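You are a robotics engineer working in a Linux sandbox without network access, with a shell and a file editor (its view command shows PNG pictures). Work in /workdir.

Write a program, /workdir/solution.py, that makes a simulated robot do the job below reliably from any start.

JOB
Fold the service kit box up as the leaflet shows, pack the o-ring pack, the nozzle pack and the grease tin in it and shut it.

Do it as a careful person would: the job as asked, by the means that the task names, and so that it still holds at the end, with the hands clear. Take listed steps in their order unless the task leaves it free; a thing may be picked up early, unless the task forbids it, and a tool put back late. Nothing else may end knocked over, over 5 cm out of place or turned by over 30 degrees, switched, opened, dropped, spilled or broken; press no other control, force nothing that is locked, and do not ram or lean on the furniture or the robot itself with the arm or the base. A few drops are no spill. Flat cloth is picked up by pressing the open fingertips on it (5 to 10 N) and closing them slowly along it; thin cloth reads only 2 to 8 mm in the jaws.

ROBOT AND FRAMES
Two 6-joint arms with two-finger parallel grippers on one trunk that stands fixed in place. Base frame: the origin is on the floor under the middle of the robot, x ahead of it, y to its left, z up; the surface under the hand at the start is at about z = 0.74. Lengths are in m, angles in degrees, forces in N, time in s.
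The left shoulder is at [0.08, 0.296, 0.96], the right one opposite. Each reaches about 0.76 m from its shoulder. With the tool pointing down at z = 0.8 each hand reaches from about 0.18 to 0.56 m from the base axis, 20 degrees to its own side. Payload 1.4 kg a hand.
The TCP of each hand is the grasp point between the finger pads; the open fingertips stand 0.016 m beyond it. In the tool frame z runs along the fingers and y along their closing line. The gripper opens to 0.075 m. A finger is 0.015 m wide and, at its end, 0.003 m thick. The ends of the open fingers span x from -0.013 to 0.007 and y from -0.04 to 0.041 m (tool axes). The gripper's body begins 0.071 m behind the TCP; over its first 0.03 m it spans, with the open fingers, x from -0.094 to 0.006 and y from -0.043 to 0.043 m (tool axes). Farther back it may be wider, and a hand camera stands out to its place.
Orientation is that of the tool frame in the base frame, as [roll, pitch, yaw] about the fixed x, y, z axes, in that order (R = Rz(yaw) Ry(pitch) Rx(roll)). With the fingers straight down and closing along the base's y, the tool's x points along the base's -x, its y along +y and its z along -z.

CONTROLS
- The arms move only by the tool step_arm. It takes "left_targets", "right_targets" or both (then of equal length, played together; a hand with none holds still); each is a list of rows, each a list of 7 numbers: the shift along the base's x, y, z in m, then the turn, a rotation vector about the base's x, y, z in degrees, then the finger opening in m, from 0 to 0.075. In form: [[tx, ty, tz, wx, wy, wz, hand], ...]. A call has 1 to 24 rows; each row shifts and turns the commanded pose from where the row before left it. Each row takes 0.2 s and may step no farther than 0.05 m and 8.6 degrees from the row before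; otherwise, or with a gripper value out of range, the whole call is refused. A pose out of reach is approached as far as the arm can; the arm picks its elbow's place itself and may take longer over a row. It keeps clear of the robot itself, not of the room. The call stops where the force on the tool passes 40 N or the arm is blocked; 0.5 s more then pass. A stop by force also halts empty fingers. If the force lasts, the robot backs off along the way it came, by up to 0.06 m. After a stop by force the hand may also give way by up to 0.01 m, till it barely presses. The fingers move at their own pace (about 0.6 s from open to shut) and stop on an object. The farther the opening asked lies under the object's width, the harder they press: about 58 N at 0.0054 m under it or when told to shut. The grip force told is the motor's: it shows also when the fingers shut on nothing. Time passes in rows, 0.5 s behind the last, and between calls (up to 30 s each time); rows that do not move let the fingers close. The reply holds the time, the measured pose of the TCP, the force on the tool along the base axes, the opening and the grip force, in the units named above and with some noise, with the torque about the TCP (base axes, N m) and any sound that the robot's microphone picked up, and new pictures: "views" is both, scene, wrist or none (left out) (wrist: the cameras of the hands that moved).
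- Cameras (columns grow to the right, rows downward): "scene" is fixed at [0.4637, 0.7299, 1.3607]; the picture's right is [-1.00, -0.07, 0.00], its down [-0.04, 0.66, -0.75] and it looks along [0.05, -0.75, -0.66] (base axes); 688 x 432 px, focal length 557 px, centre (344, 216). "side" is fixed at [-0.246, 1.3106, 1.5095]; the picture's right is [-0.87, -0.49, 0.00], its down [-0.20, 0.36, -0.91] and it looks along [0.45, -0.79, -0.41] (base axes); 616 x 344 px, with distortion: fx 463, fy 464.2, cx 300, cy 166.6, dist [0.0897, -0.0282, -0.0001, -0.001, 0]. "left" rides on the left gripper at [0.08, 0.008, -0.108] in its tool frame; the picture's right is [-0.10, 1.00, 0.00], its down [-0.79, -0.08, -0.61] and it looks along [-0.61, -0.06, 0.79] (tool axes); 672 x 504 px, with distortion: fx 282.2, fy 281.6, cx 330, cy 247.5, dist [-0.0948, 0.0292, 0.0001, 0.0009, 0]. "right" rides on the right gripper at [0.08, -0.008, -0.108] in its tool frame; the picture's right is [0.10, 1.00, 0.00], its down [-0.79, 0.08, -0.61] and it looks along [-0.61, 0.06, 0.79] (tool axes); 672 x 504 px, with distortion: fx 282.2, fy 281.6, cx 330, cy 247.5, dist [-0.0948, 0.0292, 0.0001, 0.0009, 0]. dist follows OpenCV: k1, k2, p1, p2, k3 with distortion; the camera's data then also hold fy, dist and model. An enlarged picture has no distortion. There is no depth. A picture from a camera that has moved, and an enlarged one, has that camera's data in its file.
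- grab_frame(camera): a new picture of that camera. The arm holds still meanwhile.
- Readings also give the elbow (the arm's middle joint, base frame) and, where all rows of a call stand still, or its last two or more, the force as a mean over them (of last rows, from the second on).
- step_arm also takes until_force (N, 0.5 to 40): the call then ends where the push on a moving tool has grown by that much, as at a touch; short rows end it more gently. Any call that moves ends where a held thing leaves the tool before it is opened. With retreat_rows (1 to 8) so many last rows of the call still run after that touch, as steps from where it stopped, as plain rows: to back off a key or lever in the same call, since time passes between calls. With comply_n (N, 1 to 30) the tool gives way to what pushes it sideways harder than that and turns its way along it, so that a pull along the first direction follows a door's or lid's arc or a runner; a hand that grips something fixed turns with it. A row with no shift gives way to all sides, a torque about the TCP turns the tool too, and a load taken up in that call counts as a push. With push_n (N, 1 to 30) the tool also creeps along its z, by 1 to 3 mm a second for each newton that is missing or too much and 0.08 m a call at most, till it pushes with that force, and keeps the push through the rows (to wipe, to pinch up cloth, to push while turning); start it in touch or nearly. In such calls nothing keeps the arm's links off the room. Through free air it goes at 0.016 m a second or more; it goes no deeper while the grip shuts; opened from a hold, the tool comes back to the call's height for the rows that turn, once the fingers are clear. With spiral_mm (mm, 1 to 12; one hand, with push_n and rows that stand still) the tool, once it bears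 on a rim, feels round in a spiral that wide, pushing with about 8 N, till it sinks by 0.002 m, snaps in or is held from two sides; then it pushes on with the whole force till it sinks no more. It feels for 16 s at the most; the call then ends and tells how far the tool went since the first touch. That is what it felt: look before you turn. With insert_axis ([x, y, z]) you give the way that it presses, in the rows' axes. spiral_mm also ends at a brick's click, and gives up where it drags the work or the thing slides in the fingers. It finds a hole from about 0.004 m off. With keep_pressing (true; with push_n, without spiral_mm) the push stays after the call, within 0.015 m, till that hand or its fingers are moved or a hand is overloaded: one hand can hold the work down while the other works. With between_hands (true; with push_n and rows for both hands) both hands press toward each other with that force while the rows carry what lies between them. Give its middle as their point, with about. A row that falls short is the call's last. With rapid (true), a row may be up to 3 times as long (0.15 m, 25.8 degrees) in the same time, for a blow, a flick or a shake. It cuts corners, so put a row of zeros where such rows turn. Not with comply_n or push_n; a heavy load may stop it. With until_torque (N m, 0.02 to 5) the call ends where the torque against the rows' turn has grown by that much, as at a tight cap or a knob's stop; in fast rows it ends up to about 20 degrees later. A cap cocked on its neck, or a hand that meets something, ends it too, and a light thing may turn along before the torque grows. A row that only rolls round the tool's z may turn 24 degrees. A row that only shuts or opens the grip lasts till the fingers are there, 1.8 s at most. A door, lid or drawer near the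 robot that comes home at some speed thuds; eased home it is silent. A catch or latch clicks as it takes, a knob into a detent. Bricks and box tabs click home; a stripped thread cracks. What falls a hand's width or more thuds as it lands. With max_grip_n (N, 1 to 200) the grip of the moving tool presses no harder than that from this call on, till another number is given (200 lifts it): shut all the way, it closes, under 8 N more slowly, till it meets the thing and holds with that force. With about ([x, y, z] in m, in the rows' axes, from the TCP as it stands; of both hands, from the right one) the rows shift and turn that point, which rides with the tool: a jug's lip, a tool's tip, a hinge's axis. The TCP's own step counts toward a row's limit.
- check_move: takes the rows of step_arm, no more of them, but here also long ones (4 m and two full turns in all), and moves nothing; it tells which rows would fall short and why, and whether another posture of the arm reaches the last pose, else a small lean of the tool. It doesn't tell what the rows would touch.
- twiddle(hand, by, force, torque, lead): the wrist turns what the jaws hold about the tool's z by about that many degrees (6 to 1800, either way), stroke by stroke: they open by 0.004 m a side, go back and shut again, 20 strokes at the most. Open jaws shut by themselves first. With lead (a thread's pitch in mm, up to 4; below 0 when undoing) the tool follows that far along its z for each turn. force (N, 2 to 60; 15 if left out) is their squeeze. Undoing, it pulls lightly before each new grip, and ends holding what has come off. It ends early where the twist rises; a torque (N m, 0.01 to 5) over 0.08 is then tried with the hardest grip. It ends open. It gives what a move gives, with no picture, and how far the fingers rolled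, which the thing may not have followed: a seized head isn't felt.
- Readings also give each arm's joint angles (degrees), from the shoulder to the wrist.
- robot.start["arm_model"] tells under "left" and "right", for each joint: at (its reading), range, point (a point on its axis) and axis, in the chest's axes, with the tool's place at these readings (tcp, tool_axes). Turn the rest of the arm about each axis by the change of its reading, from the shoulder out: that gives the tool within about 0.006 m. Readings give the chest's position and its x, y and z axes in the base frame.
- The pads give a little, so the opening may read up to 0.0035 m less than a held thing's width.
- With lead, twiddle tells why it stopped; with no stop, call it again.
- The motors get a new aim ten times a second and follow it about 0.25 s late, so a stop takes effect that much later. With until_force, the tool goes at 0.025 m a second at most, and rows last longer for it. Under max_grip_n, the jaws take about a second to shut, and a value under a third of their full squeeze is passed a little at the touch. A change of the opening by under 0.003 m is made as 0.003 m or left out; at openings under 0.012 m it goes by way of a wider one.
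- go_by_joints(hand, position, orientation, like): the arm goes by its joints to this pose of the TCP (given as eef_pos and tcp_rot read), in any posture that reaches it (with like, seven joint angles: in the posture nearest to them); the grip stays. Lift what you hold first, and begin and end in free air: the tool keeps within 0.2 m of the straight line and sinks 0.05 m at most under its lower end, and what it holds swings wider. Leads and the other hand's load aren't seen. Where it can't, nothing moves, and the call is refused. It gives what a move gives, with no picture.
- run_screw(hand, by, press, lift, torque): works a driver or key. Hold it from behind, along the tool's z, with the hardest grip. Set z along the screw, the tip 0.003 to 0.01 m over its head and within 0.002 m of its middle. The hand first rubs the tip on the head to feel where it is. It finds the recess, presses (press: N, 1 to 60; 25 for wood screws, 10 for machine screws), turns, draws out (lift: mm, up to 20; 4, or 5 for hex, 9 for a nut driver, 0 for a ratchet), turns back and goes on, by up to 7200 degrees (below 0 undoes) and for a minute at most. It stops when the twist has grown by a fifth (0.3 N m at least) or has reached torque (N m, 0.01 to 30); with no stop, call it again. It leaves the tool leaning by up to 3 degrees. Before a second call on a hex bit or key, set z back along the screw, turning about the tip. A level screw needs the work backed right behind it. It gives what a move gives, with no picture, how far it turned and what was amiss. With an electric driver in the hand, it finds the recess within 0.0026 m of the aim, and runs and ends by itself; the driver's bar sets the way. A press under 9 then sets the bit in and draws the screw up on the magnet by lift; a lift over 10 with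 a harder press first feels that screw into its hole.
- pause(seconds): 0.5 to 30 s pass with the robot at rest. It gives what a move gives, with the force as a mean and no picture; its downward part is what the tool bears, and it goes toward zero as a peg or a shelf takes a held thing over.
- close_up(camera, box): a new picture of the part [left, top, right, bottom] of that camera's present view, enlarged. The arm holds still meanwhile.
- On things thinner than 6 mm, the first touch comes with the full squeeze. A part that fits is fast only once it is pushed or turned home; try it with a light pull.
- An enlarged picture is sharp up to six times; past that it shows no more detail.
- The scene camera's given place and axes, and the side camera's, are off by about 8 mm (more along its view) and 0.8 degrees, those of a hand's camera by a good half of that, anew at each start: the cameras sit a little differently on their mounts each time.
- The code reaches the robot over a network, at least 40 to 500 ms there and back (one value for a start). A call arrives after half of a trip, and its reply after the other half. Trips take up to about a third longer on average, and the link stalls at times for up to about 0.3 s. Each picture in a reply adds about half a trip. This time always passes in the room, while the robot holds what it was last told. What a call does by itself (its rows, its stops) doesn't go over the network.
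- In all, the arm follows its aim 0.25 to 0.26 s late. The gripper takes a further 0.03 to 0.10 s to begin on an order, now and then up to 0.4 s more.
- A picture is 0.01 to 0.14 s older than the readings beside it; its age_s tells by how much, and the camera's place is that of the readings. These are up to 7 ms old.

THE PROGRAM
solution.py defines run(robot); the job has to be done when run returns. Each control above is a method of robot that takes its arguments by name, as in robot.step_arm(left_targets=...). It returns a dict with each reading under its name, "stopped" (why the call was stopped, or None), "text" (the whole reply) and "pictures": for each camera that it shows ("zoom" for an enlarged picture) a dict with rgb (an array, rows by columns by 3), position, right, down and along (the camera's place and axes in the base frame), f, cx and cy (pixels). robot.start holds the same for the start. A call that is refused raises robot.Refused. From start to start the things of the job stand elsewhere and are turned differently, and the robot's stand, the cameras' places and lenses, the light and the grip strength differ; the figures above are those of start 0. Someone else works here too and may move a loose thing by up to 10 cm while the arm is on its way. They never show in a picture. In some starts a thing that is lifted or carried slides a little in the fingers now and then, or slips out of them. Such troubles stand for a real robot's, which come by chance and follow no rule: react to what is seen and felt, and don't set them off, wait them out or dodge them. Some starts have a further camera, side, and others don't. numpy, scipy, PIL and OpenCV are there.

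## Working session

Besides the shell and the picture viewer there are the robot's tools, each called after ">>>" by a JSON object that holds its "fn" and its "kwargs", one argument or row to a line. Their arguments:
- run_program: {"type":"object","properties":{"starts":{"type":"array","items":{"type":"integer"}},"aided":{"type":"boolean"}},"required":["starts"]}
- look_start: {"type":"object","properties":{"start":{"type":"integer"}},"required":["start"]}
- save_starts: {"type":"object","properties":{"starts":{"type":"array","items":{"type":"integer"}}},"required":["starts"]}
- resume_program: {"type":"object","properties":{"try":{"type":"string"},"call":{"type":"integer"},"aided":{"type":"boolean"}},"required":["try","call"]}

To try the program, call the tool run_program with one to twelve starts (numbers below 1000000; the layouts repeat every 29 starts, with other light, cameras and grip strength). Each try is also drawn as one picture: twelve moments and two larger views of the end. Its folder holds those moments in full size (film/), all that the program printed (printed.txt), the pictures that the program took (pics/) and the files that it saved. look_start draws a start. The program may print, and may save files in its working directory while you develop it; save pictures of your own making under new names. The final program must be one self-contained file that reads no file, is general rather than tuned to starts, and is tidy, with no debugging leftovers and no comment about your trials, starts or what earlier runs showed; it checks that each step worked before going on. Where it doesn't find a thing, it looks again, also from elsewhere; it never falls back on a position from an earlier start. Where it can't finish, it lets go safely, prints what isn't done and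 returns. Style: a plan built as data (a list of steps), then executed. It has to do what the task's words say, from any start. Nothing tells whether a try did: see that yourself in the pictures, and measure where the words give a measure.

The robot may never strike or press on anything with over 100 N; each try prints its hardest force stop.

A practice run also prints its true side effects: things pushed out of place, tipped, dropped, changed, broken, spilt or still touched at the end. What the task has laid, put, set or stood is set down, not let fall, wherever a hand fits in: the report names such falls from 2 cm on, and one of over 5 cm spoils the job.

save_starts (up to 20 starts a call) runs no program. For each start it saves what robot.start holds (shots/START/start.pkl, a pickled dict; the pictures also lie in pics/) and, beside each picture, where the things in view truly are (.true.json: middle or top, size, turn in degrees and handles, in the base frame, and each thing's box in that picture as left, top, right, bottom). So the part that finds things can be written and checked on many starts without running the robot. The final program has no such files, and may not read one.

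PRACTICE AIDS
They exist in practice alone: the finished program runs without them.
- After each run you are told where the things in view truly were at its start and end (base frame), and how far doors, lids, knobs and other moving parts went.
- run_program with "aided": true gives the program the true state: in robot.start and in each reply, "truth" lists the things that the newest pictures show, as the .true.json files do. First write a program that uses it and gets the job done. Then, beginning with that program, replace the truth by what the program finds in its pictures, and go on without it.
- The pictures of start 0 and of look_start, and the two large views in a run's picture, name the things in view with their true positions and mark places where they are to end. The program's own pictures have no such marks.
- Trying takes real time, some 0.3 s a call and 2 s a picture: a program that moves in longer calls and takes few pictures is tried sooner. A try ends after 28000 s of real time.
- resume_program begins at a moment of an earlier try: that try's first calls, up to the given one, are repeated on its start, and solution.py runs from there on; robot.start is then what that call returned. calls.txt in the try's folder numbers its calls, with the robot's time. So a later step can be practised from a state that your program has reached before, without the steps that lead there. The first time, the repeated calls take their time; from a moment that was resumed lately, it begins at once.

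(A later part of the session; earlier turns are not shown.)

```bash
cd /workdir && cat src/work.py
```

```text
# ---------------------------------------------------------------- folding

ENDS = {"front": -1, "back": 1}


class Folder:
    """The moves that fold the card. Places are in mm on the flat blank or in the box frame."""

    def __init__(self, rig, box):
        self.rig, self.arms, self.box = rig, rig.arms, box
        self.latched = ()

    @property
    def frame(self):
        """The box frame, turned by quarters so that it runs with the base's axes."""
        return self.box.T @ pose(rz(-90 * round(yaw_of(self.box.T) / 90)))

    def way(self, R, point, opening, finger=0, push=(0, 0, 0), frame=None):
        """Waypoint with one fingertip (finger = 1 or -1 along the tool's y) or their middle at a point."""
        frame = self.frame if frame is None else frame
        tip = TIP + [0, finger * opening / 2, 0]
        return Way(frame @ pose(R, np.divide(point, 1000) - R @ tip), opening, self.frame[:3, :3] @ push)

    def tip(self, hand, finger=0):
        arm = self.arms[hand]
        return apply(inv(self.frame) @ arm.T, TIP + [0, finger * arm.opening / 2, 0]) * 1000

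    def wait(self, seconds):
        self.rig.take(self.rig.robot.pause(seconds=seconds))

    def rise(self, hand, height):
        """Waypoints that take a hand straight up till its fingertips are that high above the table."""
        arm = self.arms[hand]
        here = Way(arm.T, arm.grip)
        return [here, here.moved(UP * max(TABLE + height - apply(arm.T, TIP)[2], 0))]

    def approach(self, hand, way, height=.075, within=.0012):
        """Go over the box to a waypoint, and down to it. The wrist cannot take a half turn the back way round."""
        ways = self.rise(hand, height)
        if np.linalg.norm(difference(ways[-1].T, way.T)[3:]) > 2.5:
            ways.append(Way(pose(DOWN, ways[-1].T[:3, 3])))
        self.rig.go(hand, *ways, way.moved(UP * max(TABLE + height - apply(way.T, TIP)[2], 0)), speed=.2)
        self.rig.reach(hand, way, speed=.08, within=within)

    def park(self, *hands):
        """Take hands up and aside to where their cameras see the box, with the fingers shut."""
        hands = [hand for hand in hands if np.linalg.norm(difference(self.arms[hand].T, PARK[hand])) > .02]
        if hands:
            over = {hand: self.rise(hand, .11) for hand in hands}
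            self.rig.move({hand: [*over[hand], Way(PARK[hand], 0.)] for hand in hands}, .2)
        for hand in hands:
            if not self.arms[hand].aim_known:
                self.rig.reset(hand, Way(PARK[hand]).moved(np.array([.01, 0, -.015])).T)
                self.rig.go(hand, Way(PARK[hand], 0.))

    def hold(self, hand, x, y, lean=30, force=18, opening=.07):
        """Pin the card to the table with both fingertips, one behind the other."""
        R = leaning(-SIGN[hand] * lean, 0, -SIGN[hand] * 90)
        touch = 3 + 6.5 * sind(lean)
        self.approach(hand, self.way(R, (x, y, touch + 9), opening), within=.002)
        self.rig.go(hand, self.way(R, (x, y, touch - 2), opening), self.way(R, (x, y, touch), opening, push=-force * UP), speed=.02)

    def pin(self, hand, x, y, lean=25, force=18, top=3):
        """Pin the card to the table with the shut fingers."""
        R = leaning(-SIGN[hand] * lean, 5)
        self.approach(hand, self.way(R, (x, y, top + 10), 0.), within=.002)
        self.rig.go(hand, self.way(R, (x, y, top - 1), 0.),
                    self.way(R, (x, y, top + 1), 0., push=force * np.array([0, -.18 * SIGN[hand], -1])), speed=.02)

    def pinch(self, hand):
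        self.rig.grip(hand, 0.)
        if self.arms[hand].opening < .0008:
            raise Trouble(f"the {hand} hand has missed the card")

    def carry(self, hand, target, lift=.006):
        """Take the box, which this hand grips, to another place on the table."""
        arm, middle = self.arms[hand], pose(None, (.058, 0, 0))
        grip = inv(self.box.T @ middle) @ arm.T
        d = difference(self.box.T @ middle, target @ middle)
        ways = [Way(shifted(self.box.T @ middle, d * t) @ grip, arm.grip) for t in np.linspace(0, 1, 10)]
        self.rig.go(hand, *[way.moved(UP * lift) for way in ways], speed=.08)
        self.rig.follow(hand, [ways[-1].moved(UP * lift)], within=.003, most=(3, 3, 2))
        self.rig.go(hand, ways[-1], speed=.04)
        self.box.T = arm.T @ inv(middle @ grip)
        self.box.T = pose(rz(yaw_of(self.box.T)), (*self.box.T[:2, 3], TABLE))

    def let_go(self, hand):
        self.rig.go(hand, *self.rise(hand, apply(self.arms[hand].T, TIP)[2] - TABLE + .018), speed=.04)

    # The sides. A flap that lies flat gives a finger no way under it. So it is pinned, and the
    # rest of the blank is tilted about its crease, after which it stands up a little.

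    def lift_edge(self, hand, hinge, span):
        """Lift an edge on this hand's side with a fingertip, about a crease that is pinned.

        Each lift leaves the edge a little higher, so that the finger has a better hold for the next.
        """
        s = SIGN[hand]

        def on_edge(angle, push, out=0, up=0, press=0):
            R = leaning(s * (.52 * angle - 10), .25 * angle)
            point = (0, s * (hinge + span * cosd(angle) + out), span * sind(angle) + up)
            return self.way(R, point, .036, s, (0, -s * push * cosd(angle), -push * sind(angle) - press))

        for top, seconds in ((15, .5), (28, .5), (50, 8)):
            self.approach(hand, on_edge(0, 0, 6, 8), .03 if top > 15 else .075, .002)
            self.rig.go(hand, on_edge(0, 0, 6), on_edge(0, 0, 6, press=7), speed=.02)
            self.rig.go(hand, on_edge(0, 3, press=5), on_edge(0, 6.5, press=3), speed=.02)
            self.rig.go(hand, *[on_edge(a, 6.5) for a in np.linspace(0, top, 11)[1:]], speed=.07)
            self.wait(seconds)
            self.rig.go(hand, *[on_edge(a, 4) for a in np.linspace(top, 15, 8)], on_edge(10, 0), on_edge(10, 0, 15, 1), speed=.07)

    def flap_frame(self, hand, flap, angles, still="floor"):
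        """Frame on a flap's crease that runs with the base's axes if the flap lies flat on this hand's side."""
        point, axis = hinge_line(flap)
        x = SIGN[hand] * axis
        return self.box.bent(angles, still).frames()[flap] @ pose(np.c_[x, np.cross(UP, x), UP], point)

    def on_flap(self, hand, flap, angles, radius, pitch=0, opening=0., press=0, still="floor", along=0, push=(0, 0, 0)):
        """Waypoint in line with a flap, the card being bent to these angles."""
        s = SIGN[hand]
        return self.way(leaning(-s * 90, pitch), (along, s * radius, 0), opening, 0, push - press * UP,
                        self.flap_frame(hand, flap, angles, still))

    def on_side(self, hand, *args, **more):
        return self.on_flap(hand, hand + " side", *args, **more)

    def swing_side(self, hand, end, radius, pitch=0, press=0):
        start = self.box.angles[hand + " side"]
        angles = np.linspace(start, end, int(abs(end - start) / 9) + 2)[1:]
        self.rig.go(hand, *[self.on_side(hand, {hand + " side": a}, radius, pitch, 0., press) for a in angles], speed=.08)
        self.box.angles[hand + " side"] = end

    def take_flap(self, hand, flap, width, crease):
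        """Slide a finger under a flap that stands up a little on a crease, and grip it."""
        s, opening = SIGN[hand], .014
        slope = max(38, self.box.angles[crease])
        R = leaning(s * (slope - 90))
        edge = apply(inv(self.frame) @ self.flap_frame(hand, flap, {}), (0, s * width / 1000, 0)) * 1000 - [0, 0, 1.5]
        depth = min((edge[2] + 1.5 - 4) / sind(slope) + 2, 20)
        under = edge + R[:, 2] * depth
        under[2] = max(under[2] - 2, 4)
        self.approach(hand, self.way(R, (0, edge[1] + s * 8, under[2]), opening, s))
        self.rig.go(hand, self.way(R, under, opening, s), speed=.02)
        self.rig.go(hand, self.on_flap(hand, flap, {crease: slope}, width - depth, 0, opening), speed=.03)
        self.pinch(hand)
        self.box.angles[crease] = slope
        return width - depth

    def take_side(self, hand):
        """Grip a side, and raise it if it hardly stands up. Tells how far from its crease it is held."""
        side = hand + " side"
        if self.box.angles[side] > 35:
            self.approach(hand, self.on_side(hand, {}, 60, 0, .026), within=.003)
            self.rig.reach(hand, self.on_side(hand, {}, 20, 0, .026), speed=.05)
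            self.pinch(hand)
            return 20
        radius = self.take_flap(hand, side, 45.3, side)
        self.swing_side(hand, 105, radius, 0, 2)
        self.swing_side(hand, 50, radius)
        return radius

    def lift_right_side(self):
        self.hold("right", 0, -112, 20)
        self.lift_edge("left", -86.5, 218.3)
        self.let_go("right")
        self.box.angles["right side"] = 10

    def lift_left_side(self):
        radius = self.take_side("right")
        self.swing_side("right", 50, radius)
        self.hold("left", 0, 112, 20)
        self.tilt_by_side("right", radius)
        self.box.angles["left side"] = 12
        self.park("left")
        self.set_side("right")

    def stand_side(self, hand):
        self.take_side(hand)
        self.set_side(hand)

    def tilt_by_side(self, hand, radius):
        """Tilt the blank by the side that this hand grips, while the other side is pinned."""
        far = OTHER[hand] + " side"
        up = [self.on_side(hand, {far: a, hand + " side": 50 - .4 * a}, radius, 0, still=far) for a in range(0, 57, 7)]
        self.rig.go(hand, *up[1:], speed=.08)
        self.wait(8)
        self.rig.go(hand, *up[:1:-1], speed=.08)
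        self.let_go(OTHER[hand])
        self.rig.go(hand, up[0], speed=.08)

    def set_side(self, hand):
        """Bend a raised side well over, so that it springs back to upright."""
        radius, pitch = 22, 33
        self.rig.grip(hand, .016)
        self.rig.reach(hand, self.on_side(hand, {}, radius, pitch, .016))
        self.rig.grip(hand, 0.)
        self.swing_side(hand, 141, radius, pitch, 3)
        self.wait(20)
        self.swing_side(hand, 83, radius, pitch)
        self.rig.grip(hand, .02)
        self.rig.go(hand, self.on_side(hand, {}, 60, pitch, .02))

    # The ears. A fresh crease is stiffer than the side's folded one, so it is first bent in the
    # grip; then the ear is swept round and pinched toward the side.

    def crease_ear(self, hand, end):
        s, e, ear = SIGN[hand], ENDS[end], f"{hand} {end} ear"

        def on_ear(angle, side, opening=0., height=26):
            frame = self.box.bent({ear: angle, hand + " side": side}).frames()[ear]
            return self.way(leaning(-s * 90, 13 * e), (e * 98, s * (86.5 + height), 1.5), opening, frame=frame)

        angle, side = self.box.angles[ear], self.box.angles[hand + " side"]
        self.approach(hand, on_ear(angle, side, .024), within=.002)
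        self.rig.grip(hand, 0.)
        self.rig.go(hand, *[on_ear(a, 88) for a in np.linspace(angle, 68, 8)[1:]], on_ear(55, 88), on_ear(42, 86), speed=.08)
        self.rig.grip(hand, .02)
        self.box.angles[ear] = 32

    def set_ear(self, hand, end, over):
        s, e, ear = SIGN[hand], ENDS[end], f"{hand} {end} ear"
        hinge = np.array([e * 65.7, s * 86.5])
        finger = np.array([(x, -s * y, z - 16) for z, flare, thick in FINGER_SECTIONS for x in (flare, 6.5) for y in (0, thick)])
        finger = np.vstack([np.linspace(a, b, 8) for a, b in zip(finger, finger[4:])])

        def behind(angle, push=0, clear=0):
            def by(angles, values):
                return np.interp(angle, angles, values)

            R = leaning(0, 12 if e > 0 else by((50, 100), (-13, 0)))
            along, ahead = np.array([e * cosd(angle), -s * sind(angle)]), np.array([-e * sind(angle), -s * cosd(angle)])
            corners = finger @ R.T
            front = (corners[corners[:, 2] < 16, :2] @ ahead).max()
            point = hinge + along * by((90, 130), (40, 33 + 3 * e)) - ahead * (1.5 + front + clear)
            gap = by((70, 105), (104, 88.5)) - s * point[1]
            return self.way(R, (*point, 27), gap / 1000, -s, (*ahead * push * by((40, 70, 100, 130), (0, 1, 1, 0)), 0))

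        angle = self.box.angles[ear]
        self.approach(hand, behind(angle, clear=12), within=.002)
        self.rig.go(hand, *[behind(a, 1) for a in np.linspace(angle, over, 13)], speed=.04)
        self.wait(15)
        self.rig.go(hand, *[behind(a) for a in np.linspace(over, 78, 9)[1:]], speed=.05)
        self.box.angles[ear] = 92

    def fold_ear(self, hand, end):
        angle = self.box.angles[f"{hand} {end} ear"]
        self.hold(OTHER[hand], 60 if end == "front" else -12, -55 * SIGN[hand], opening=.06)
        if angle < 22:
            self.crease_ear(hand, end)
        self.set_ear(hand, end, 155 if angle < 55 else 165)
        self.rig.go(hand, *self.rise(hand, .1))
        self.let_go(OTHER[hand])

    # The front, with the box turned so that it lies to the left.

    def turn_box(self, target):
        """Carry the box by its left side, which gives, so that the floor stays a little behind."""
        radius = self.take_side("left")
        self.swing_side("left", 100, radius)
        self.carry("left", target @ pose(None, (0, .013, 0)))
        self.rig.grip("left", .026)
        self.box.T = target
        self.box.angles["left side"] = 84

    def lift_front(self):
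        self.pin("right", 0, 0, 35)
        self.lift_edge("left", 69.1, 94.7)
        self.box.angles["front wall"] = 13

    def roll_front(self, over=112):
        """Raise the front wall, grip its flap right down to the upper crease and bend that."""
        self.pin("right", 0, -25, 35)
        radius = self.take_flap("left", "inner wall", 42.9, "front wall")
        angles = np.linspace(self.box.angles["front wall"], 85, 7)[1:]
        self.rig.go("left", *[self.on_flap("left", "inner wall", {"front wall": a}, radius, 0, 0., 1) for a in angles], speed=.06)

        def on_top(angle, press=0, opening=0.):
            return self.on_flap("left", "wall top", {"front wall": max(85 - angle, 3), "wall top": angle}, 2.5, 0, opening, press)

        self.rig.grip("left", .014)
        self.rig.reach("left", on_top(0, 0, .014), speed=.04)
        self.rig.grip("left", 0.)
        self.rig.go("left", *[on_top(a, min(a / 4, 5)) for a in np.linspace(0, 82, 11)[1:]], speed=.05)
        self.park("right")
        self.rig.go("left", *[on_top(a, 5) for a in np.linspace(82, over, 6)[1:]], speed=.05)
        self.wait(15)
        self.rig.go("left", *[on_top(a, 2) for a in np.linspace(over, 70, 7)[1:]], speed=.06)
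        self.rig.grip("left", .03)
        self.rig.go("left", *self.rise("left", .09))
        self.box.angles |= {"front wall": 12, "wall top": 62}

    def lock_front(self):
        """Fold the inner wall down over the ears and work its tabs into the floor's slots till both click."""
        clicks, self.latched = self.rig.clicks, ()
        self.pin("right", 0, -25, 35)
        self.raise_front()
        for angles, speed in (([self.box.angles["wall top"] - 28], .01), ((55, 70), .03), ((85, 95, 105, 115, 130), .03), ((145, 158), .03)):
            miss = self.rig.follow("left", [self.over_front(a) for a in angles], speed)
            if miss > .01 or self.arms["left"].opening > self.arms["left"].grip + .006:
                raise Trouble("the inner wall does not fold down")
        self.rig.grip("left", .026)
        self.rig.go("left", self.way(leaning(), (0, 71, 14), .026, 1), speed=.02)
        for presses in range(1, 6):
            self.press_front()
            if presses > 1 and self.rig.clicks >= clicks + 2:
                break
        self.rig.grip("left", .03)
        self.box.angles |= {"front wall": 89, "wall top": 87, "inner wall": 93}
        self.latched = ("wall top", "inner wall") if self.rig.clicks >= clicks + 2 else ()

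    def press_front(self):
        """Pinch the double wall, bear down on it, and ease the pinch till the fingers wipe down it."""
        self.rig.grip("left", 0., max_grip_n=200)
        self.rig.go("left", self.way(leaning(), (0, 65.6, 12), 0., 0, -12 * UP), speed=.03)
        for force in (15, 8, 4):
            self.rig.grip("left", 0., max_grip_n=force)
        self.rig.go("left", Way(self.arms["left"].T, 0.))
        self.rig.grip("left", .018, max_grip_n=200)
        self.rig.reach("left", self.way(leaning(), (0, 65.6, 16), .018), speed=.02)

    def behind_front(self, angle, push=0, out=0):
        """The outer finger under or behind the front wall, the inner one high over the flap."""
        R = leaning(np.interp(angle, (40, 85), (-40, -50)))
        along, outward = np.array([0, cosd(angle), sind(angle)]), np.array([0, sind(angle), -cosd(angle)])
        face = np.array([0, 69.1, 1.5]) + 1.5 * outward
        corner = face + 47 * along
        point = face + 34 * along if angle > 50 else corner + R[:, 2] * min(10.5, (corner[2] - 4) / sind(50))
        return self.way(R, point + [0, out, 0], OPEN, 1, -push * outward)

    def raise_front(self):
        """Wedge the outer finger under the front wall and push it upright."""
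        angle = self.box.angles["front wall"]
        self.approach("left", self.behind_front(angle, out=12))
        self.rig.go("left", *[self.behind_front(a, min(4, (a - angle) / 6)) for a in np.linspace(angle, 88, 13)], speed=.05)
        self.rig.follow("left", [self.behind_front(88, 4)], .03, .002, (2, 2, 3))
        self.box.angles["front wall"] = 45

    def over_front(self, angle, front=89):
        """The outer finger behind the upright front wall, the inner one on the inner wall."""
        top = min(angle, 90)
        frames = self.box.bent({"front wall": front, "wall top": top, "inner wall": angle - top}).frames()
        inner = apply(inv(self.frame) @ frames["inner wall"], (-.152, 0, 0)) * 1000
        height = min(inner[2], 34)
        across = np.array([0, 70.6 + height * cosd(front), height]) - inner
        R = leaning(np.degrees(np.arctan2(across[2], across[1])))
        push = 0, np.interp(angle, (60, 95), (-4, -.5)), -np.interp(angle, (60, 90, 105, 180), (0, 4, 8, 6))
        return self.way(R, inner, np.linalg.norm(across) / 1000, -1, push)

    # The lid, which lies to the right.

    def on_front(self, opening=0., tip=0):
        """Waypoint astride the finished front wall, the box being tipped over its foot."""
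        return self.way(leaning(), (0, 65.6, 24), opening, 0, -4 * UP * (tip < 0), self.tipping(tip) @ self.frame)

    def grip_front(self):
        self.approach("left", self.on_front(.035))
        self.rig.grip("left", 0.)

    def steady_tray(self):
        """Grip the front wall and lean on it a little, so that the grip does not tip the lid up."""
        self.grip_front()
        self.rig.go("left", self.on_front(tip=-2), speed=.02)

    def release_tray(self):
        self.rig.go("left", self.on_front(), speed=.02)
        self.rig.grip("left", .035)

    def shift_tray(self, target):
        self.grip_front()
        self.carry("left", target, .003)
        self.rig.grip("left", .035)

    def tipping(self, angle):
        return turn_about(self.box.at(-70.6, 0, 0), -self.box.T[:3, 1], np.radians(angle))

    def on_wing(self, side, angle, back, opening=0., out=0, tip=0, push=0):
        """Waypoint that takes a wing by its end, the fingers pointing along its crease."""
        s, wing = SIGN[side], side + " wing"
        frames = self.box.bent({wing: angle, "back wall": back}).frames()
        R = rz(s * 10) @ np.array([[0, 0, -1], [-s, 0, 0], [0, s, 0]])
        way = self.way(R, (209 + out, s * 110, 1.5), opening, frame=self.tipping(tip) @ frames[wing])
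        way.push = push * frames["lid"][:3, :3] @ (1, 0, 1)
        return way

    def take_wing(self, side, angle, tip=0):
        back, now = self.box.angles["back wall"], self.box.angles[side + " wing"]
        lag = apply(self.on_wing(side, now, back, tip=tip).T, TIP) - apply(self.on_wing(side, angle, back, tip=tip).T, TIP)
        self.approach("right", self.on_wing(side, angle + 14, back, .065, 42, tip).moved(lag), .12, .004)
        self.rig.reach("right", self.on_wing(side, angle, back, .065, 0, tip).moved(lag), within=.002)
        self.pinch("right")

    def raise_back(self):
        """Tip the box till a finger fits under a wing, and hold the lid up while the box goes down."""
        self.rig.go("left", *[self.on_front(tip=a) for a in (7, 14, 20)])
        self.take_wing("left", 18, 20)
        steps = np.linspace(0, 1, 9)[1:]
        self.rig.move({"left": [self.on_front(tip=20 - 20 * t) for t in steps],
                       "right": [self.on_wing("left", 18, 32 * t, tip=20 - 20 * t, push=2) for t in steps]})
        self.box.angles["back wall"] = 32

    def set_wing(self, side, start, high, over=150):
        """Twist the gripped wing well over, while the back wall goes up to high."""
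        back = self.box.angles["back wall"]
        angles = np.linspace(start, over, 14)
        self.rig.go("right", *[self.on_wing(side, a, np.interp(a, (start, 90, over), (back, 48, high)), push=2.5) for a in angles])
        self.wait(15)
        self.rig.go("right", *[self.on_wing(side, a, b) for a, b in np.linspace((over, high), (88, 35), 7)[1:]])
        self.rig.grip("right", .03)
        self.rig.go("right", self.on_wing(side, 88, 35, .03, 85))
        self.box.angles |= {side + " wing": 88, "back wall": 33}

    def fold_wing(self, side):
        """The left hand holds the tray while the right one bends a wing."""
        start, high = (18, 76) if side == "left" else (27, 68)
        start = max(start, self.box.angles[side + " wing"])
        self.steady_tray()
        if self.box.angles["back wall"] < 20:
            self.raise_back()
        else:
            self.take_wing(side, start)
        self.set_wing(side, start, high)
        self.release_tray()

    def bend_tuck(self, over=105):
        """Take the tuck and lower the lid under it, which bends its crease."""
        back = self.box.angles["back wall"]

        def on_tuck(angle, opening=0., radius=20):
            angles = {"tuck": angle, "back wall": np.interp(angle, (0, 30, over), (back, back - 5, 22))}
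            return self.on_flap("right", "tuck", angles, radius, 27, opening)

        angle = self.box.angles["tuck"]
        self.steady_tray()
        self.approach("right", on_tuck(angle, .06, 55), .12, .004)
        self.rig.reach("right", on_tuck(angle, .06), within=.002)
        self.pinch("right")
        self.rig.go("right", *[on_tuck(a) for a in np.linspace(angle, over, 10)[1:]])
        self.wait(10)
        self.rig.go("right", *[self.on_flap("right", "tuck", {"tuck": a, "back wall": b}, 20, 27)
                               for a, b in np.linspace((over, 22), (60, back), 6)[1:]])
        self.rig.grip("right", .03)
        self.box.angles["tuck"] = 60
        self.rig.go("right", self.on_flap("right", "tuck", {}, 55, 27, .03))
        self.release_tray()

    def on_lid(self, lid, back=90, push=0, clear=6, press=0):
        """The inner fingertip on the outside of the lid, the outer one over its crease."""
        F = inv(self.frame) @ self.box.bent({"lid": lid, "back wall": back}).frames()["lid"]
        R = leaning(min(np.interp(back, (35, 60), (76, 68)), 180 - lid - back - clear), np.interp(back, (40, 75), (26, 5)))
        force = push * (F[:3, 2] + .3 * F[:3, 0] * (lid > 0)) + press * np.array([0, .25, -1])
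        return self.way(R, apply(F, (.19, 0, 0)) * 1000, np.interp(back, (35, 70), (.03, .071)), 1, force)

    def lower_lid(self):
        """Push the back wall upright and the lid down till its wings are in, and hold it there."""
        lid, back = self.box.angles["lid"], self.box.angles["back wall"]
        start = self.on_lid(lid, back - 5)
        behind = tool_at(rx(-35) @ start.T[:3, :3], apply(start.T, TIP) - .055 * start.T[:3, 2] - (0, .022, 0))
        self.approach("right", Way(behind, start.opening), .12, .004)
        self.rig.go("right", start, self.on_lid(lid, back))
        self.rig.go("right", *[self.on_lid(lid, b, 1.7) for b in np.linspace(back, 90, 8)[1:]], speed=.08)
        for a in [a for a in (20, 38, 48) if a > lid] + [58]:
            self.rig.follow("right", [self.on_lid(a, 90, 2.8)], .05, .003, (3, 3, 3))
        self.box.angles |= {"lid": 60, "back wall": 90}
        if np.abs(self.tip("left") - (0, 62, 46)).max() > 9:
            raise Trouble("the tray has slipped from under the left hand")
        self.rig.go("right", self.on_lid(60, 90, 2, 0), self.on_lid(60, 90, 0, -2, 15), speed=.03)
        if self.lid_angle() > 72:
            raise Trouble("the lid has gone down ahead of the tuck")

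    def on_tuck(self, angle, lid, radius, out=0):
        """The left hand's shut fingers on the outside of the tuck. Their push leans the back wall back."""
        give = np.interp(angle, (75, 104), (0, 3))
        F = inv(self.frame) @ self.box.bent({"tuck": angle, "lid": lid + give, "back wall": 90 - give}).frames()["tuck"]
        point = apply(F, np.array([242.6 + radius, 0, -1 - out]) / 1000) * 1000
        push = .11 * max(angle - self.box.angles["tuck"], 0) * unit((0, -69.1, 30) - point)
        return self.way(leaning(-45, 5), point, 0., 0, push)

    def lid_angle(self):
        """How far the lid is down from upright, by the right hand's inner finger on it."""
        _, y, z = self.tip("right", 1)
        return np.degrees(np.arctan2(y + 69.1, z - 46.4)) + 1.5

    def tuck_in(self):
        """Push the tuck inward while the lid goes down, till it is behind the front wall."""
        angle, lid, here = self.box.angles["tuck"], self.lid_angle(), Way(self.arms["left"].T, 0.)
        self.rig.go("left", here, here.moved(-.04 * here.T[:3, 2]), self.on_tuck(angle, lid, 22, 25), self.on_tuck(angle, lid, 22, 5))
        self.rig.follow("left", [self.on_tuck(a, lid + 1, 22) for a in np.linspace(angle, 98, 4)[1:]], .03, .002, (3, 5, 2))
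        for lid, radius in ((66, 23), (70, 24), (74, 24), (78, 19)):
            self.rig.move({"left": [self.on_tuck(102, lid, radius)], "right": [self.on_lid(lid, 90, 0, -2, 15)]}, .03)
            self.rig.follow("left", [self.on_tuck(102, lid, radius)], .03, .002, (3, 5, 2))
        self.rig.go("right", *[self.on_lid(a, 90, 0, -1, 15) for a in (81, 84)], speed=.04)
        if self.lid_angle() < 79:
            raise Trouble("the tuck does not go in behind the front wall")
        self.rig.go("left", Way(self.arms["left"].T, 0.), self.on_tuck(90, 74, 22, 30))
        self.rig.go("right", self.on_lid(90, 90, 0, 0, 12), self.on_lid(90, 90, 0, 5, 10), speed=.04)
        self.let_go("right")
        self.box.angles |= {"lid": 93, "back wall": 89, "tuck": 86}

    def shut(self):
        self.pin("left", 0, 59, 60, 15, 49)
        self.lower_lid()
        self.tuck_in()
```

```bash
cd /workdir && cat src/task.py
```

```text
# ---------------------------------------------------------------- handling the things

# Poses of the left hand's fingertips for calibration: place (mm), roll, pitch and yaw.
HIGH_VIEWS = [((-30, 60, 160), 0, 0, 0), ((30, 170, 140), -25, 10, -40), ((-20, 0, 140), 12, 12, 30)]
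LOW_VIEWS = [((0, 180, 70), -55, 8, 0), ((0, 110, 70), -30, 5, 0), ((-25, 0, 45), 0, 0, 0), ((-20, 60, 90), 22, 10, 0),
             ((0, 60, 70), 0, 10, -80), ((-80, 30, 60), 0, 28, 0), ((-60, 90, 80), -10, 0, 30)]

# The blank's place for folding; where the card and the hands sweep low over the table, and from
# where nothing can be fetched once the lid stands up (mm).
HOME = pose(None, (.375, 0, TABLE))
WORK_AREA = [np.divide(corners, 1000) for corners in (
    [(170, 140), (610, 135), (670, 70), (670, -70), (605, -165), (545, -215), (345, -295), (170, -295)],
    [(170, 0), (170, 270), (435, 270), (495, 215), (495, 0)],
    [(595, 0), (595, -450), (900, -450), (900, 0)])]


def room(points, areas):
    """The least distance of points from the convex hulls of the areas; below zero inside."""
    hulls = [cv2.convexHull(np.float32(area[:, :2])) for area in areas]
    return min(-cv2.pointPolygonTest(hull, (float(p[0]), float(p[1])), True) for hull in hulls for p in points)


def clear_of_board(way):
    points = apply(way.T, np.vstack(hand_parts(way.opening)))
    return np.hypot(np.maximum(points[:, 0] - BOARD[:, 0].max(), 0), np.maximum(points[:, 2] - BOARD[:, 2].max(), 0)).min() > .026


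class Job(Folder):
    """All that the steps of the plan do and check."""

    def __init__(self, robot):
        super().__init__(Rig(robot), None)
        self.eyes = Eyes(self.rig)
        self.things = [Thing("o-ring pack", (75, 45, 18), dark_blue, (32, 25)),
                       Thing("nozzle pack", (85, 36, 19), yellow, (27, -29)),
                       Thing("grease tin", (47, 47, 18), red, (-46, -2))]
        self.looks, self.tips, self.places = {hand: [] for hand in HANDS}, {hand: [] for hand in HANDS}, []
        self.held = {}
        self.seen, self.trust = dict.fromkeys(HINGES, 0.), 1.

    # Looking and calibrating.

    def find_blank(self):
        self.park(*HANDS)
        for camera in CAMERAS:
            view = self.eyes.take(camera)
            box = search_card([view], Box(pose(None, (.39, 0, TABLE))), .22, 44)
            fit_card([view], box, np.zeros(6), {}, [[.015] * 3 + [.05] * 3], [.015, .01, .006, .003, .002])
            hits = agreement([view], box)
            if share(hits) > .8 and hits.sum() > 100:
                self.box = box
                return self.survey(HIGH_VIEWS, HOME, .08)
        raise Trouble("no camera shows the blank")

    def survey(self, poses, frame, slack):
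        """Calibrate the arms and the cameras on the flat blank, seen from these poses."""
        def seen_from(hand):
            view, arm = self.eyes.aligned(hand, self.box, slack), self.arms[hand]
            return [(arm.q, arm.side, len(self.places), inv(self.box.T) @ view.T)] if view else []

        looks = {hand: seen_from(hand) for hand in HANDS}
        for hand, s in SIGN.items():
            arm = self.arms[hand]
            for (x, y, z), roll, pitch, yaw in poses:
                way = self.way(leaning(s * roll, pitch, s * yaw), (x, s * y, z), OPEN * (z < 50), frame=frame)
                if not arm.reaches(way.T):
                    continue
                self.rig.go(hand, way, speed=.2)
                looks[hand] += seen_from(hand)
                if way.opening:
                    view = self.eyes.take(hand, apply(arm.T, tip_marks(OPEN + .05)))
                    pixels = fingertips_in(view, arm.mount, arm.opening)
                    self.tips[hand] += [] if pixels is None else [(view, arm.opening, pixels)]
            self.park(hand)
        if min(map(len, looks.values())) <= len(poses) / 2:
            raise Trouble("the hands' cameras show too little of the blank")
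        looks = {hand: self.looks[hand] + looks[hand] for hand in HANDS}
        places, misfits = calibrate(self.arms, looks, self.tips, [*self.places, self.box.T])
        self.misfits = misfits
        if np.percentile(misfits, 80) > .002:
            raise Trouble("the views of the blank disagree")
        self.looks, self.places, self.box.T = looks, places, places[-1]
        for hand in HANDS:
            self.rig.go(hand, Way(PARK[hand], 0.))
        self.eyes.register(self.box)

    def look(self, creases={}):
        """Park the hands and see how the card and the things lie now.

        Where the pictures leave doubt, look wider, at all folds, and from elsewhere.
        """
        creases = {name: span for name, span in creases.items() if name not in self.latched}
        folds = {name: creases.get(name, (0, 111)) for name in HINGES
                 if name in creases or self.box.angles[name] > 5 and name not in self.latched}
        loose = [thing for thing in self.things if thing.T is not None and not thing.packed]
        sights = []
        for margin, sought, shift in ((.05, creases, 0), (.2, folds, 0), (.1, folds, .07)):
            self.park(*HANDS)
            if shift:
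                self.rig.move({hand: [Way(PARK[hand], 0.).moved(shift * np.array([-.3, s, .2]))] for hand, s in SIGN.items()})
            views = [self.eyes.take(camera, extent(self.box, margin)) for camera in CAMERAS]
            for thing in loose:
                thing.find(views, thing.T[:3, 3], .12)
            for view in views:
                view.hidden |= silhouette(view, [thing.corners(2) for thing in loose], 2)
            sights.append(follow_card(views, self.box, self.seen, sought))
            if share(sights[-1].hits) > min(.82, self.trust - .05):
                break
        box = max(sights, key=lambda box: share(box.hits))
        if share(box.hits) < .5:
            raise Trouble("the pictures do not show the box clearly")
        self.box, self.seen, self.trust = box, dict(box.angles), share(box.hits)
        for thing in self.things:
            thing.T = self.berth(thing) if thing.packed else thing.T

    def search_table(self, things):
        """Look for things all over the table: from the parking poses, then from over either side."""
        for y in (None, .33, .12):
            views = [self.eyes.take("scene")]
            for hand, s in SIGN.items():
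                if y:
                    self.rig.go(hand, Way(tool_at(leaning(0, 5), np.array([.30, s * y, .96])), 0.), speed=.2)
                views.append(self.eyes.take(hand))
                self.park(hand)
            things = [thing for thing in things if not thing.find(views, np.array([.42, -.02, TABLE]), .42)]
            if not things:
                return
        raise Trouble(f"the {things[0].name} is nowhere to be seen")

    # Moving things.

    def hand_for(self, thing):
        return "left" if thing.T[1, 3] > self.box.T[1, 3] else "right"

    def reaching(self, hand, point, roll=0, push=(0, 0, 0)):
        """Shut fingertips at a point, leaning by a roll, and outward where it is far."""
        out = (point - self.arms[hand].shoulder) * [1, 1, 0]
        tilt = np.clip((np.linalg.norm(out) - .43) * 210, 0, 42)
        R = rotvec(np.cross(unit(out), UP) * np.radians(tilt)) @ leaning(roll)
        return Way(tool_at(R, point), 0., push)

    def slide(self, tracks, force, lean=0):
        """Press fingertips on the first points of their tracks and draw what lies there along."""
        def ways(part, push=0, pull=0):
            return {hand: [self.reaching(hand, p, -SIGN[hand] * lean, pull * unit(track[-1] - track[0]) - push * UP)
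                           for p in track[part]] for hand, track in tracks.items()}

        for hand, (first,) in ways(slice(1)).items():
            self.approach(hand, first.moved(.01 * UP), within=.002)
        self.rig.move(ways(slice(1), 2), .012)
        self.rig.move(ways(slice(1), force), .012)
        self.rig.move(ways(slice(None), force, .4 * force), .05)
        self.rig.move({hand: self.rise(hand, .04) for hand in tracks}, .05)

    def straighten(self):
        """Slide the blank toward its place. The fingertips creep on the card, so they go further."""
        d = difference(self.box.T, HOME)
        travel = np.linalg.norm(d[:3]) + .105 * abs(d[5])
        d *= min(1.08 + .008 / travel, .13 / np.linalg.norm(d[:3]))
        ahead = np.clip(.36 - self.box.T[0, 3], -.01, .05)
        self.slide({hand: [apply(shifted(self.box.T, d * t), (ahead, .105 * s, CARD)) for t in np.linspace(0, 1, 6)]
                    for hand, s in SIGN.items()}, 11, 20)

    def others(self, thing):
        return [other.corners() for other in self.things if other is not thing]

    def sweep(self):
        """The area that the blank covers on its way to its working place."""
        return [np.vstack([outline_points(self.box), outline_points(Box(HOME))])]

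    def grasps(self, thing, point):
        """The ways to take a thing from above if it lies at a point, the least turned first."""
        yaws = np.arange(-90, 91, 15) if thing.round else (yaw_of(thing.T) + 90) % 180 + np.array([-270, -90, 90])
        return [Way(tool_at(leaning(0, 0, yaw), point + .005 * UP), min(thing.size[1] + .024, OPEN))
                for yaw in sorted(yaws, key=abs) if abs(yaw) < 130]

    def grasp_for(self, hand, thing):
        """The best way to take a thing from above, if there is one."""
        card = outline_points(self.box)

        def merit(way):
            fingers = apply(way.T, block((-20, 7), np.array([-1, 1]) * (way.opening * 500 + 5), 0))
            return min(room(fingers, self.others(thing)), beside_hand(way, card), .012)

        for way in sorted(self.grasps(thing, thing.T[:3, 3]), key=merit, reverse=True):
            if self.arms[hand].reaches(way.T, way.moved(.07 * UP).T) and clear_of_board(way) and beside_hand(way, card) > 0:
                return way

    def draw_near(self, hand, thing):
        """Draw a thing that cannot be taken where it lies to where it can."""
        start, card = thing.T[:3, 3], outline_points(self.box)
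        ends = block(np.arange(min(start[0] * 1000 + 60, 380), 540, 15), np.arange(-335, 255, 15), TABLE * 1000)
        ends = ends[np.abs(np.linalg.norm((ends - self.arms[hand].shoulder)[:, :2], axis=1) - .36) < .08]

        def merit(end):
            free = min(room(np.linspace(start, end, 6)[2:], [*self.others(thing), card]), .055)
            return 3 * free + 5 * min(max(beside_hand(way, card) for way in self.grasps(thing, end)), .02) - np.linalg.norm(end - start)

        end = max(ends, key=merit)
        near = beside_hand(self.reaching(hand, start + thing.size[2] * UP), card) < .01
        self.slide({hand: np.linspace(start, end, 6) + thing.size[2] * UP}, 5, 25 * near)
        thing.T = pose(thing.T[:3, :3], end)

    def pick(self, thing):
        """Take a thing up and tell the hand; a thing that first had to be drawn nearer gives None."""
        hand = self.hand_for(thing)
        for _ in range(4):
            seen, grasp = thing.T[:3, 3], self.grasp_for(hand, thing)
            over = grasp.moved(.06 * UP) if grasp else self.reaching(hand, seen + .08 * UP)
            self.approach(hand, over, self.headroom(hand), .003)
            if not thing.find([self.eyes.take(hand)], seen, .12):
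                self.park(hand)
                self.search_table([thing])
                return None
            if np.linalg.norm(thing.T[:3, 3] - seen) < .012:
                break
        grasp = self.grasp_for(hand, thing)
        if grasp is None:
            return self.draw_near(hand, thing)
        self.approach(hand, grasp.moved(.025 * UP), .06, .005)
        self.rig.reach(hand, grasp, speed=.06, within=.002)
        self.rig.grip(hand, 0., max_grip_n=25)
        self.held[hand] = thing
        self.check_hold(hand)
        thing.T = self.arms[hand].T @ inv(grasp.T) @ thing.T
        return hand

    def headroom(self, hand):
        """The height for the fingertips to cross the box at."""
        return max(outline_points(self.box)[:, 2].max() - TABLE + .02, .065) if hand == "right" else .075

    def check_hold(self, hand):
        thing = self.held[hand]
        if abs(self.arms[hand].opening - thing.size[1] + .001) > .005:
            raise Trouble(f"the {thing.name} is not held properly")

    def put(self, hand, target, height):
        """Carry the held thing to a pose and set it down there."""
        thing, arm = self.held[hand], self.arms[hand]
        hold = inv(thing.T) @ arm.T
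        askew = yaw_of(hold @ pose(DOWN))
        there = Way(target @ pose(rz(-askew if thing.round else 180 * round(askew / 180))) @ hold, 0.)
        self.approach(hand, there.moved(min(height - .005, .058) * UP), height, .003)
        self.check_hold(hand)
        self.rig.go(hand, there.moved(.015 * UP), speed=.06)
        self.rig.reach(hand, there, speed=.04, within=.0015)
        thing.T = target
        self.release(hand)

    def release(self, hand):
        self.rig.grip(hand, min(self.held.pop(hand).size[1] + .009, OPEN), max_grip_n=200)

    def set_aside(self, areas):
        """Move the first thing that lies in any of these areas to a free spot."""
        thing = self.in_the_way(areas)[0]
        hand = self.pick(thing)
        if hand:
            spots = block(np.arange(385, 540, 10), np.arange(185, 256, 10) if hand == "left" else np.arange(-335, -200, 10), 740)
            spots = spots[np.linalg.norm((spots - self.arms[hand].shoulder)[:, :2], axis=1) < .468]
            outline = thing.corners() @ thing.T[:3, :3] - thing.T[:3, 3] @ thing.T[:3, :3]
            spot = max(spots, key=lambda p: 3 * min(room(outline + p, [*areas, *self.others(thing)]), .02)
                       + min(room(outline + p, WORK_AREA), .015) - .02 * p[0] - .1 * abs(p[1]))
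            self.put(hand, pose(None, spot), .035)
            thing.aside = spot

    def in_the_way(self, areas):
        """The things in these areas, except those for which there is no better spot."""
        return [thing for thing in self.things if not thing.packed and room(thing.corners(), areas) < .004
                and np.linalg.norm(thing.T[:3, 3] - thing.aside) > .015]

    def withdraw(self):
        """Set down what is held, let go of the card, and park."""
        with suppress(*self.rig.troubles):
            self.rig.ease()
        for hand, arm in self.arms.items():
            with suppress(*self.rig.troubles):
                if hand in self.held and arm.opening > .01:
                    self.rig.go(hand, Way(arm.T, 0.).moved((TABLE + .005 - apply(arm.T, TIP)[2]) * UP), until_force=8)
            with suppress(*self.rig.troubles):
                if hand in self.held:
                    self.release(hand)
                elif apply(arm.T, TIP)[2] < TABLE + .19:
                    self.rig.back_off(hand)
        for hand in HANDS * 2:
            with suppress(*self.rig.troubles):
                self.park(hand)

    def berth(self, thing):
        return self.frame @ pose(None, (*np.divide(thing.berth, 1000), CARD - .001))

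    def pack(self, thing):
        hand, berth = self.pick(thing), self.berth(thing)
        if hand:
            self.put(hand, berth, self.headroom(hand))
            self.rig.go(hand, *self.rise(hand, .07))
            thing.packed = thing.find([self.eyes.take(hand)], berth[:3, 3], .015)

    def locked(self):
        angles = self.box.angles
        return angles["front wall"] > 82 and angles["wall top"] + angles["inner wall"] > 168

    def front_is_lifted(self):
        return self.box.at(-163.8, 0, 0, "inner wall")[2] - self.box.T[2, 3] > .0115

    def is_shut(self):
        angles = self.box.angles
        return abs(angles["back wall"] - 90) < 8 and abs(angles["lid"] - 90) < 9 and angles["tuck"] > 45

    def lies_at(self, T, within=.012, turn=4):
        d = difference(self.box.T, T)
        return np.linalg.norm(d[:3]) < within and abs(np.degrees(d[5])) < turn


# ---------------------------------------------------------------- the plan

# creases: those that the step bends, with the angles to look for them at; None if there is nothing to look at.
# needs: steps whose results have to hold before this one is tried.
Step = namedtuple("Step", "name act done creases needs tries", defaults=({}, (), 5))


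def plan(job):
    def bend(name, act, crease, low, high, creases, *needs):
        return Step(name, act, lambda: low <= job.box.angles[crease] <= high, creases, needs)

    def place(name, act, x, y, within=.016, turn=4, yaw=-90):
        turned = pose(rz(yaw), (x, y, TABLE))
        return Step(name, partial(act, turned), partial(job.lies_at, turned, within, turn), {}, [room])

    def clear(name, areas):
        return Step(name, lambda: job.set_aside(areas()), lambda: not job.in_the_way(areas()), {}, (), 10)

    front = {"front wall": (0, 96), "wall top": (0, 96)}
    back = {"back wall": (0, 96)}
    way = clear("clear the blank's way", job.sweep)
    room = clear("make room for folding", lambda: WORK_AREA)
    flat = Step("lay the blank straight again", job.straighten, partial(job.lies_at, HOME, .025, 8), {}, [way])
    home = Step("put the blank back", partial(job.turn_box, HOME), partial(job.lies_at, HOME, .03, 9), {}, [room])
    turned = place("turn the front to the left again", job.turn_box, .385, .045, .025, 7)
    between = place("bring the box between the hands", job.shift_tray, .36, .025)
    ears = [bend(f"fold the {hand} {end} ear in", partial(job.fold_ear, hand, end), f"{hand} {end} ear", 76, 106,
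                 {f"{hand} {end} ear": (0, 135)}, home, room) for hand in HANDS for end in ENDS]
    flaps = [
        bend("raise the back wall and fold the left wing", partial(job.fold_wing, "left"), "left wing", 80, 104,
             back | {"left wing": (0, 120)}, room, place("bring the left wing within reach", job.shift_tray, .365, .12)),
        bend("fold the right wing", partial(job.fold_wing, "right"), "right wing", 80, 104,
             back | {"right wing": (0, 120)}, room, place("bring the right wing within reach", job.shift_tray, .403, .14, .012, 3, -84)),
        bend("fold the tuck", job.bend_tuck, "tuck", 48, 95,
             back | {"tuck": (0, 96)}, room, place("bring the tuck within reach", job.shift_tray, .38, .11))]
    packing = [Step(f"pack the {thing.name}", partial(job.pack, thing), partial(getattr, thing, "packed"), {}, [between], 7)
               for thing in job.things]
    return [
        Step("find the blank", job.find_blank, lambda: len(job.places) > 0, None),
        Step("find the things to pack", partial(job.search_table, job.things),
             lambda: all(thing.T is not None for thing in job.things), None),
        Step("lay the blank straight", job.straighten, partial(job.lies_at, HOME), {}, [way], 8),
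        Step("calibrate close to the blank", lambda: job.survey(LOW_VIEWS, job.box.T, .01), lambda: len(job.places) > 1,
             {}, [flat, room]),
        bend("lift the right side", job.lift_right_side, "right side", 6, 110, {"right side": (0, 45)}, flat, room),
        bend("lift the left side", job.lift_left_side, "left side", 6, 110, {"right side": (0, 111), "left side": (0, 45)}, room),
        *[bend(f"stand the {hand} side up", partial(job.stand_side, hand), f"{hand} side", 76, 100,
               {f"{hand} side": (0, 111)}, room) for hand in ("right", "left")],
        *ears,
        place("turn the front to the left", job.turn_box, .385, .045),
        Step("lift the front wall", job.lift_front, job.front_is_lifted, dict.fromkeys(front, (0, 45)), [turned, room]),
        bend("bend the front wall's top", job.roll_front, "wall top", 45, 110, front, turned, room),
        Step("lock the front wall", job.lock_front, job.locked, front | {"inner wall": (0, 111)}, [turned, room]),
        *flaps,
        *packing,
        Step("shut the box", job.shut, job.is_shut, back | {"lid": (0, 96), "tuck": (-12, 102)}, [between]),
    ]


def first_to_do(step):
    return next((first_to_do(need) for need in step.needs if not need.done()), step)


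def attempt(job, name, act):
    try:
        act()
    except job.rig.troubles as trouble:
        print(f"Trouble while trying to {name}: {trouble}")
        job.withdraw()
        return False
    return True


def carry_out(job, goal):
    """Work on a step, and on what it needs, till the pictures show it done."""
    tries = Counter()
    while not goal.done():
        step = first_to_do(goal)
        tries[step.name] += 1
        if tries[step.name] > step.tries:
            raise Trouble(f"cannot {step.name}")
        attempt(job, step.name, step.act)
        if step.creases is not None and not any(attempt(job, "look", partial(job.look, step.creases)) for _ in range(2)):
            raise Trouble("cannot see the box")


def run(robot):
    job = Job(robot)
    steps = plan(job)
    try:
        while steps:
            carry_out(job, steps[0])
            steps.pop(0)
        print("The box is folded, packed and shut.")
    except job.rig.troubles as trouble:
        job.withdraw()
        print(f"Giving up: {trouble}. Not done: " + "; ".join(step.name for step in steps))
```

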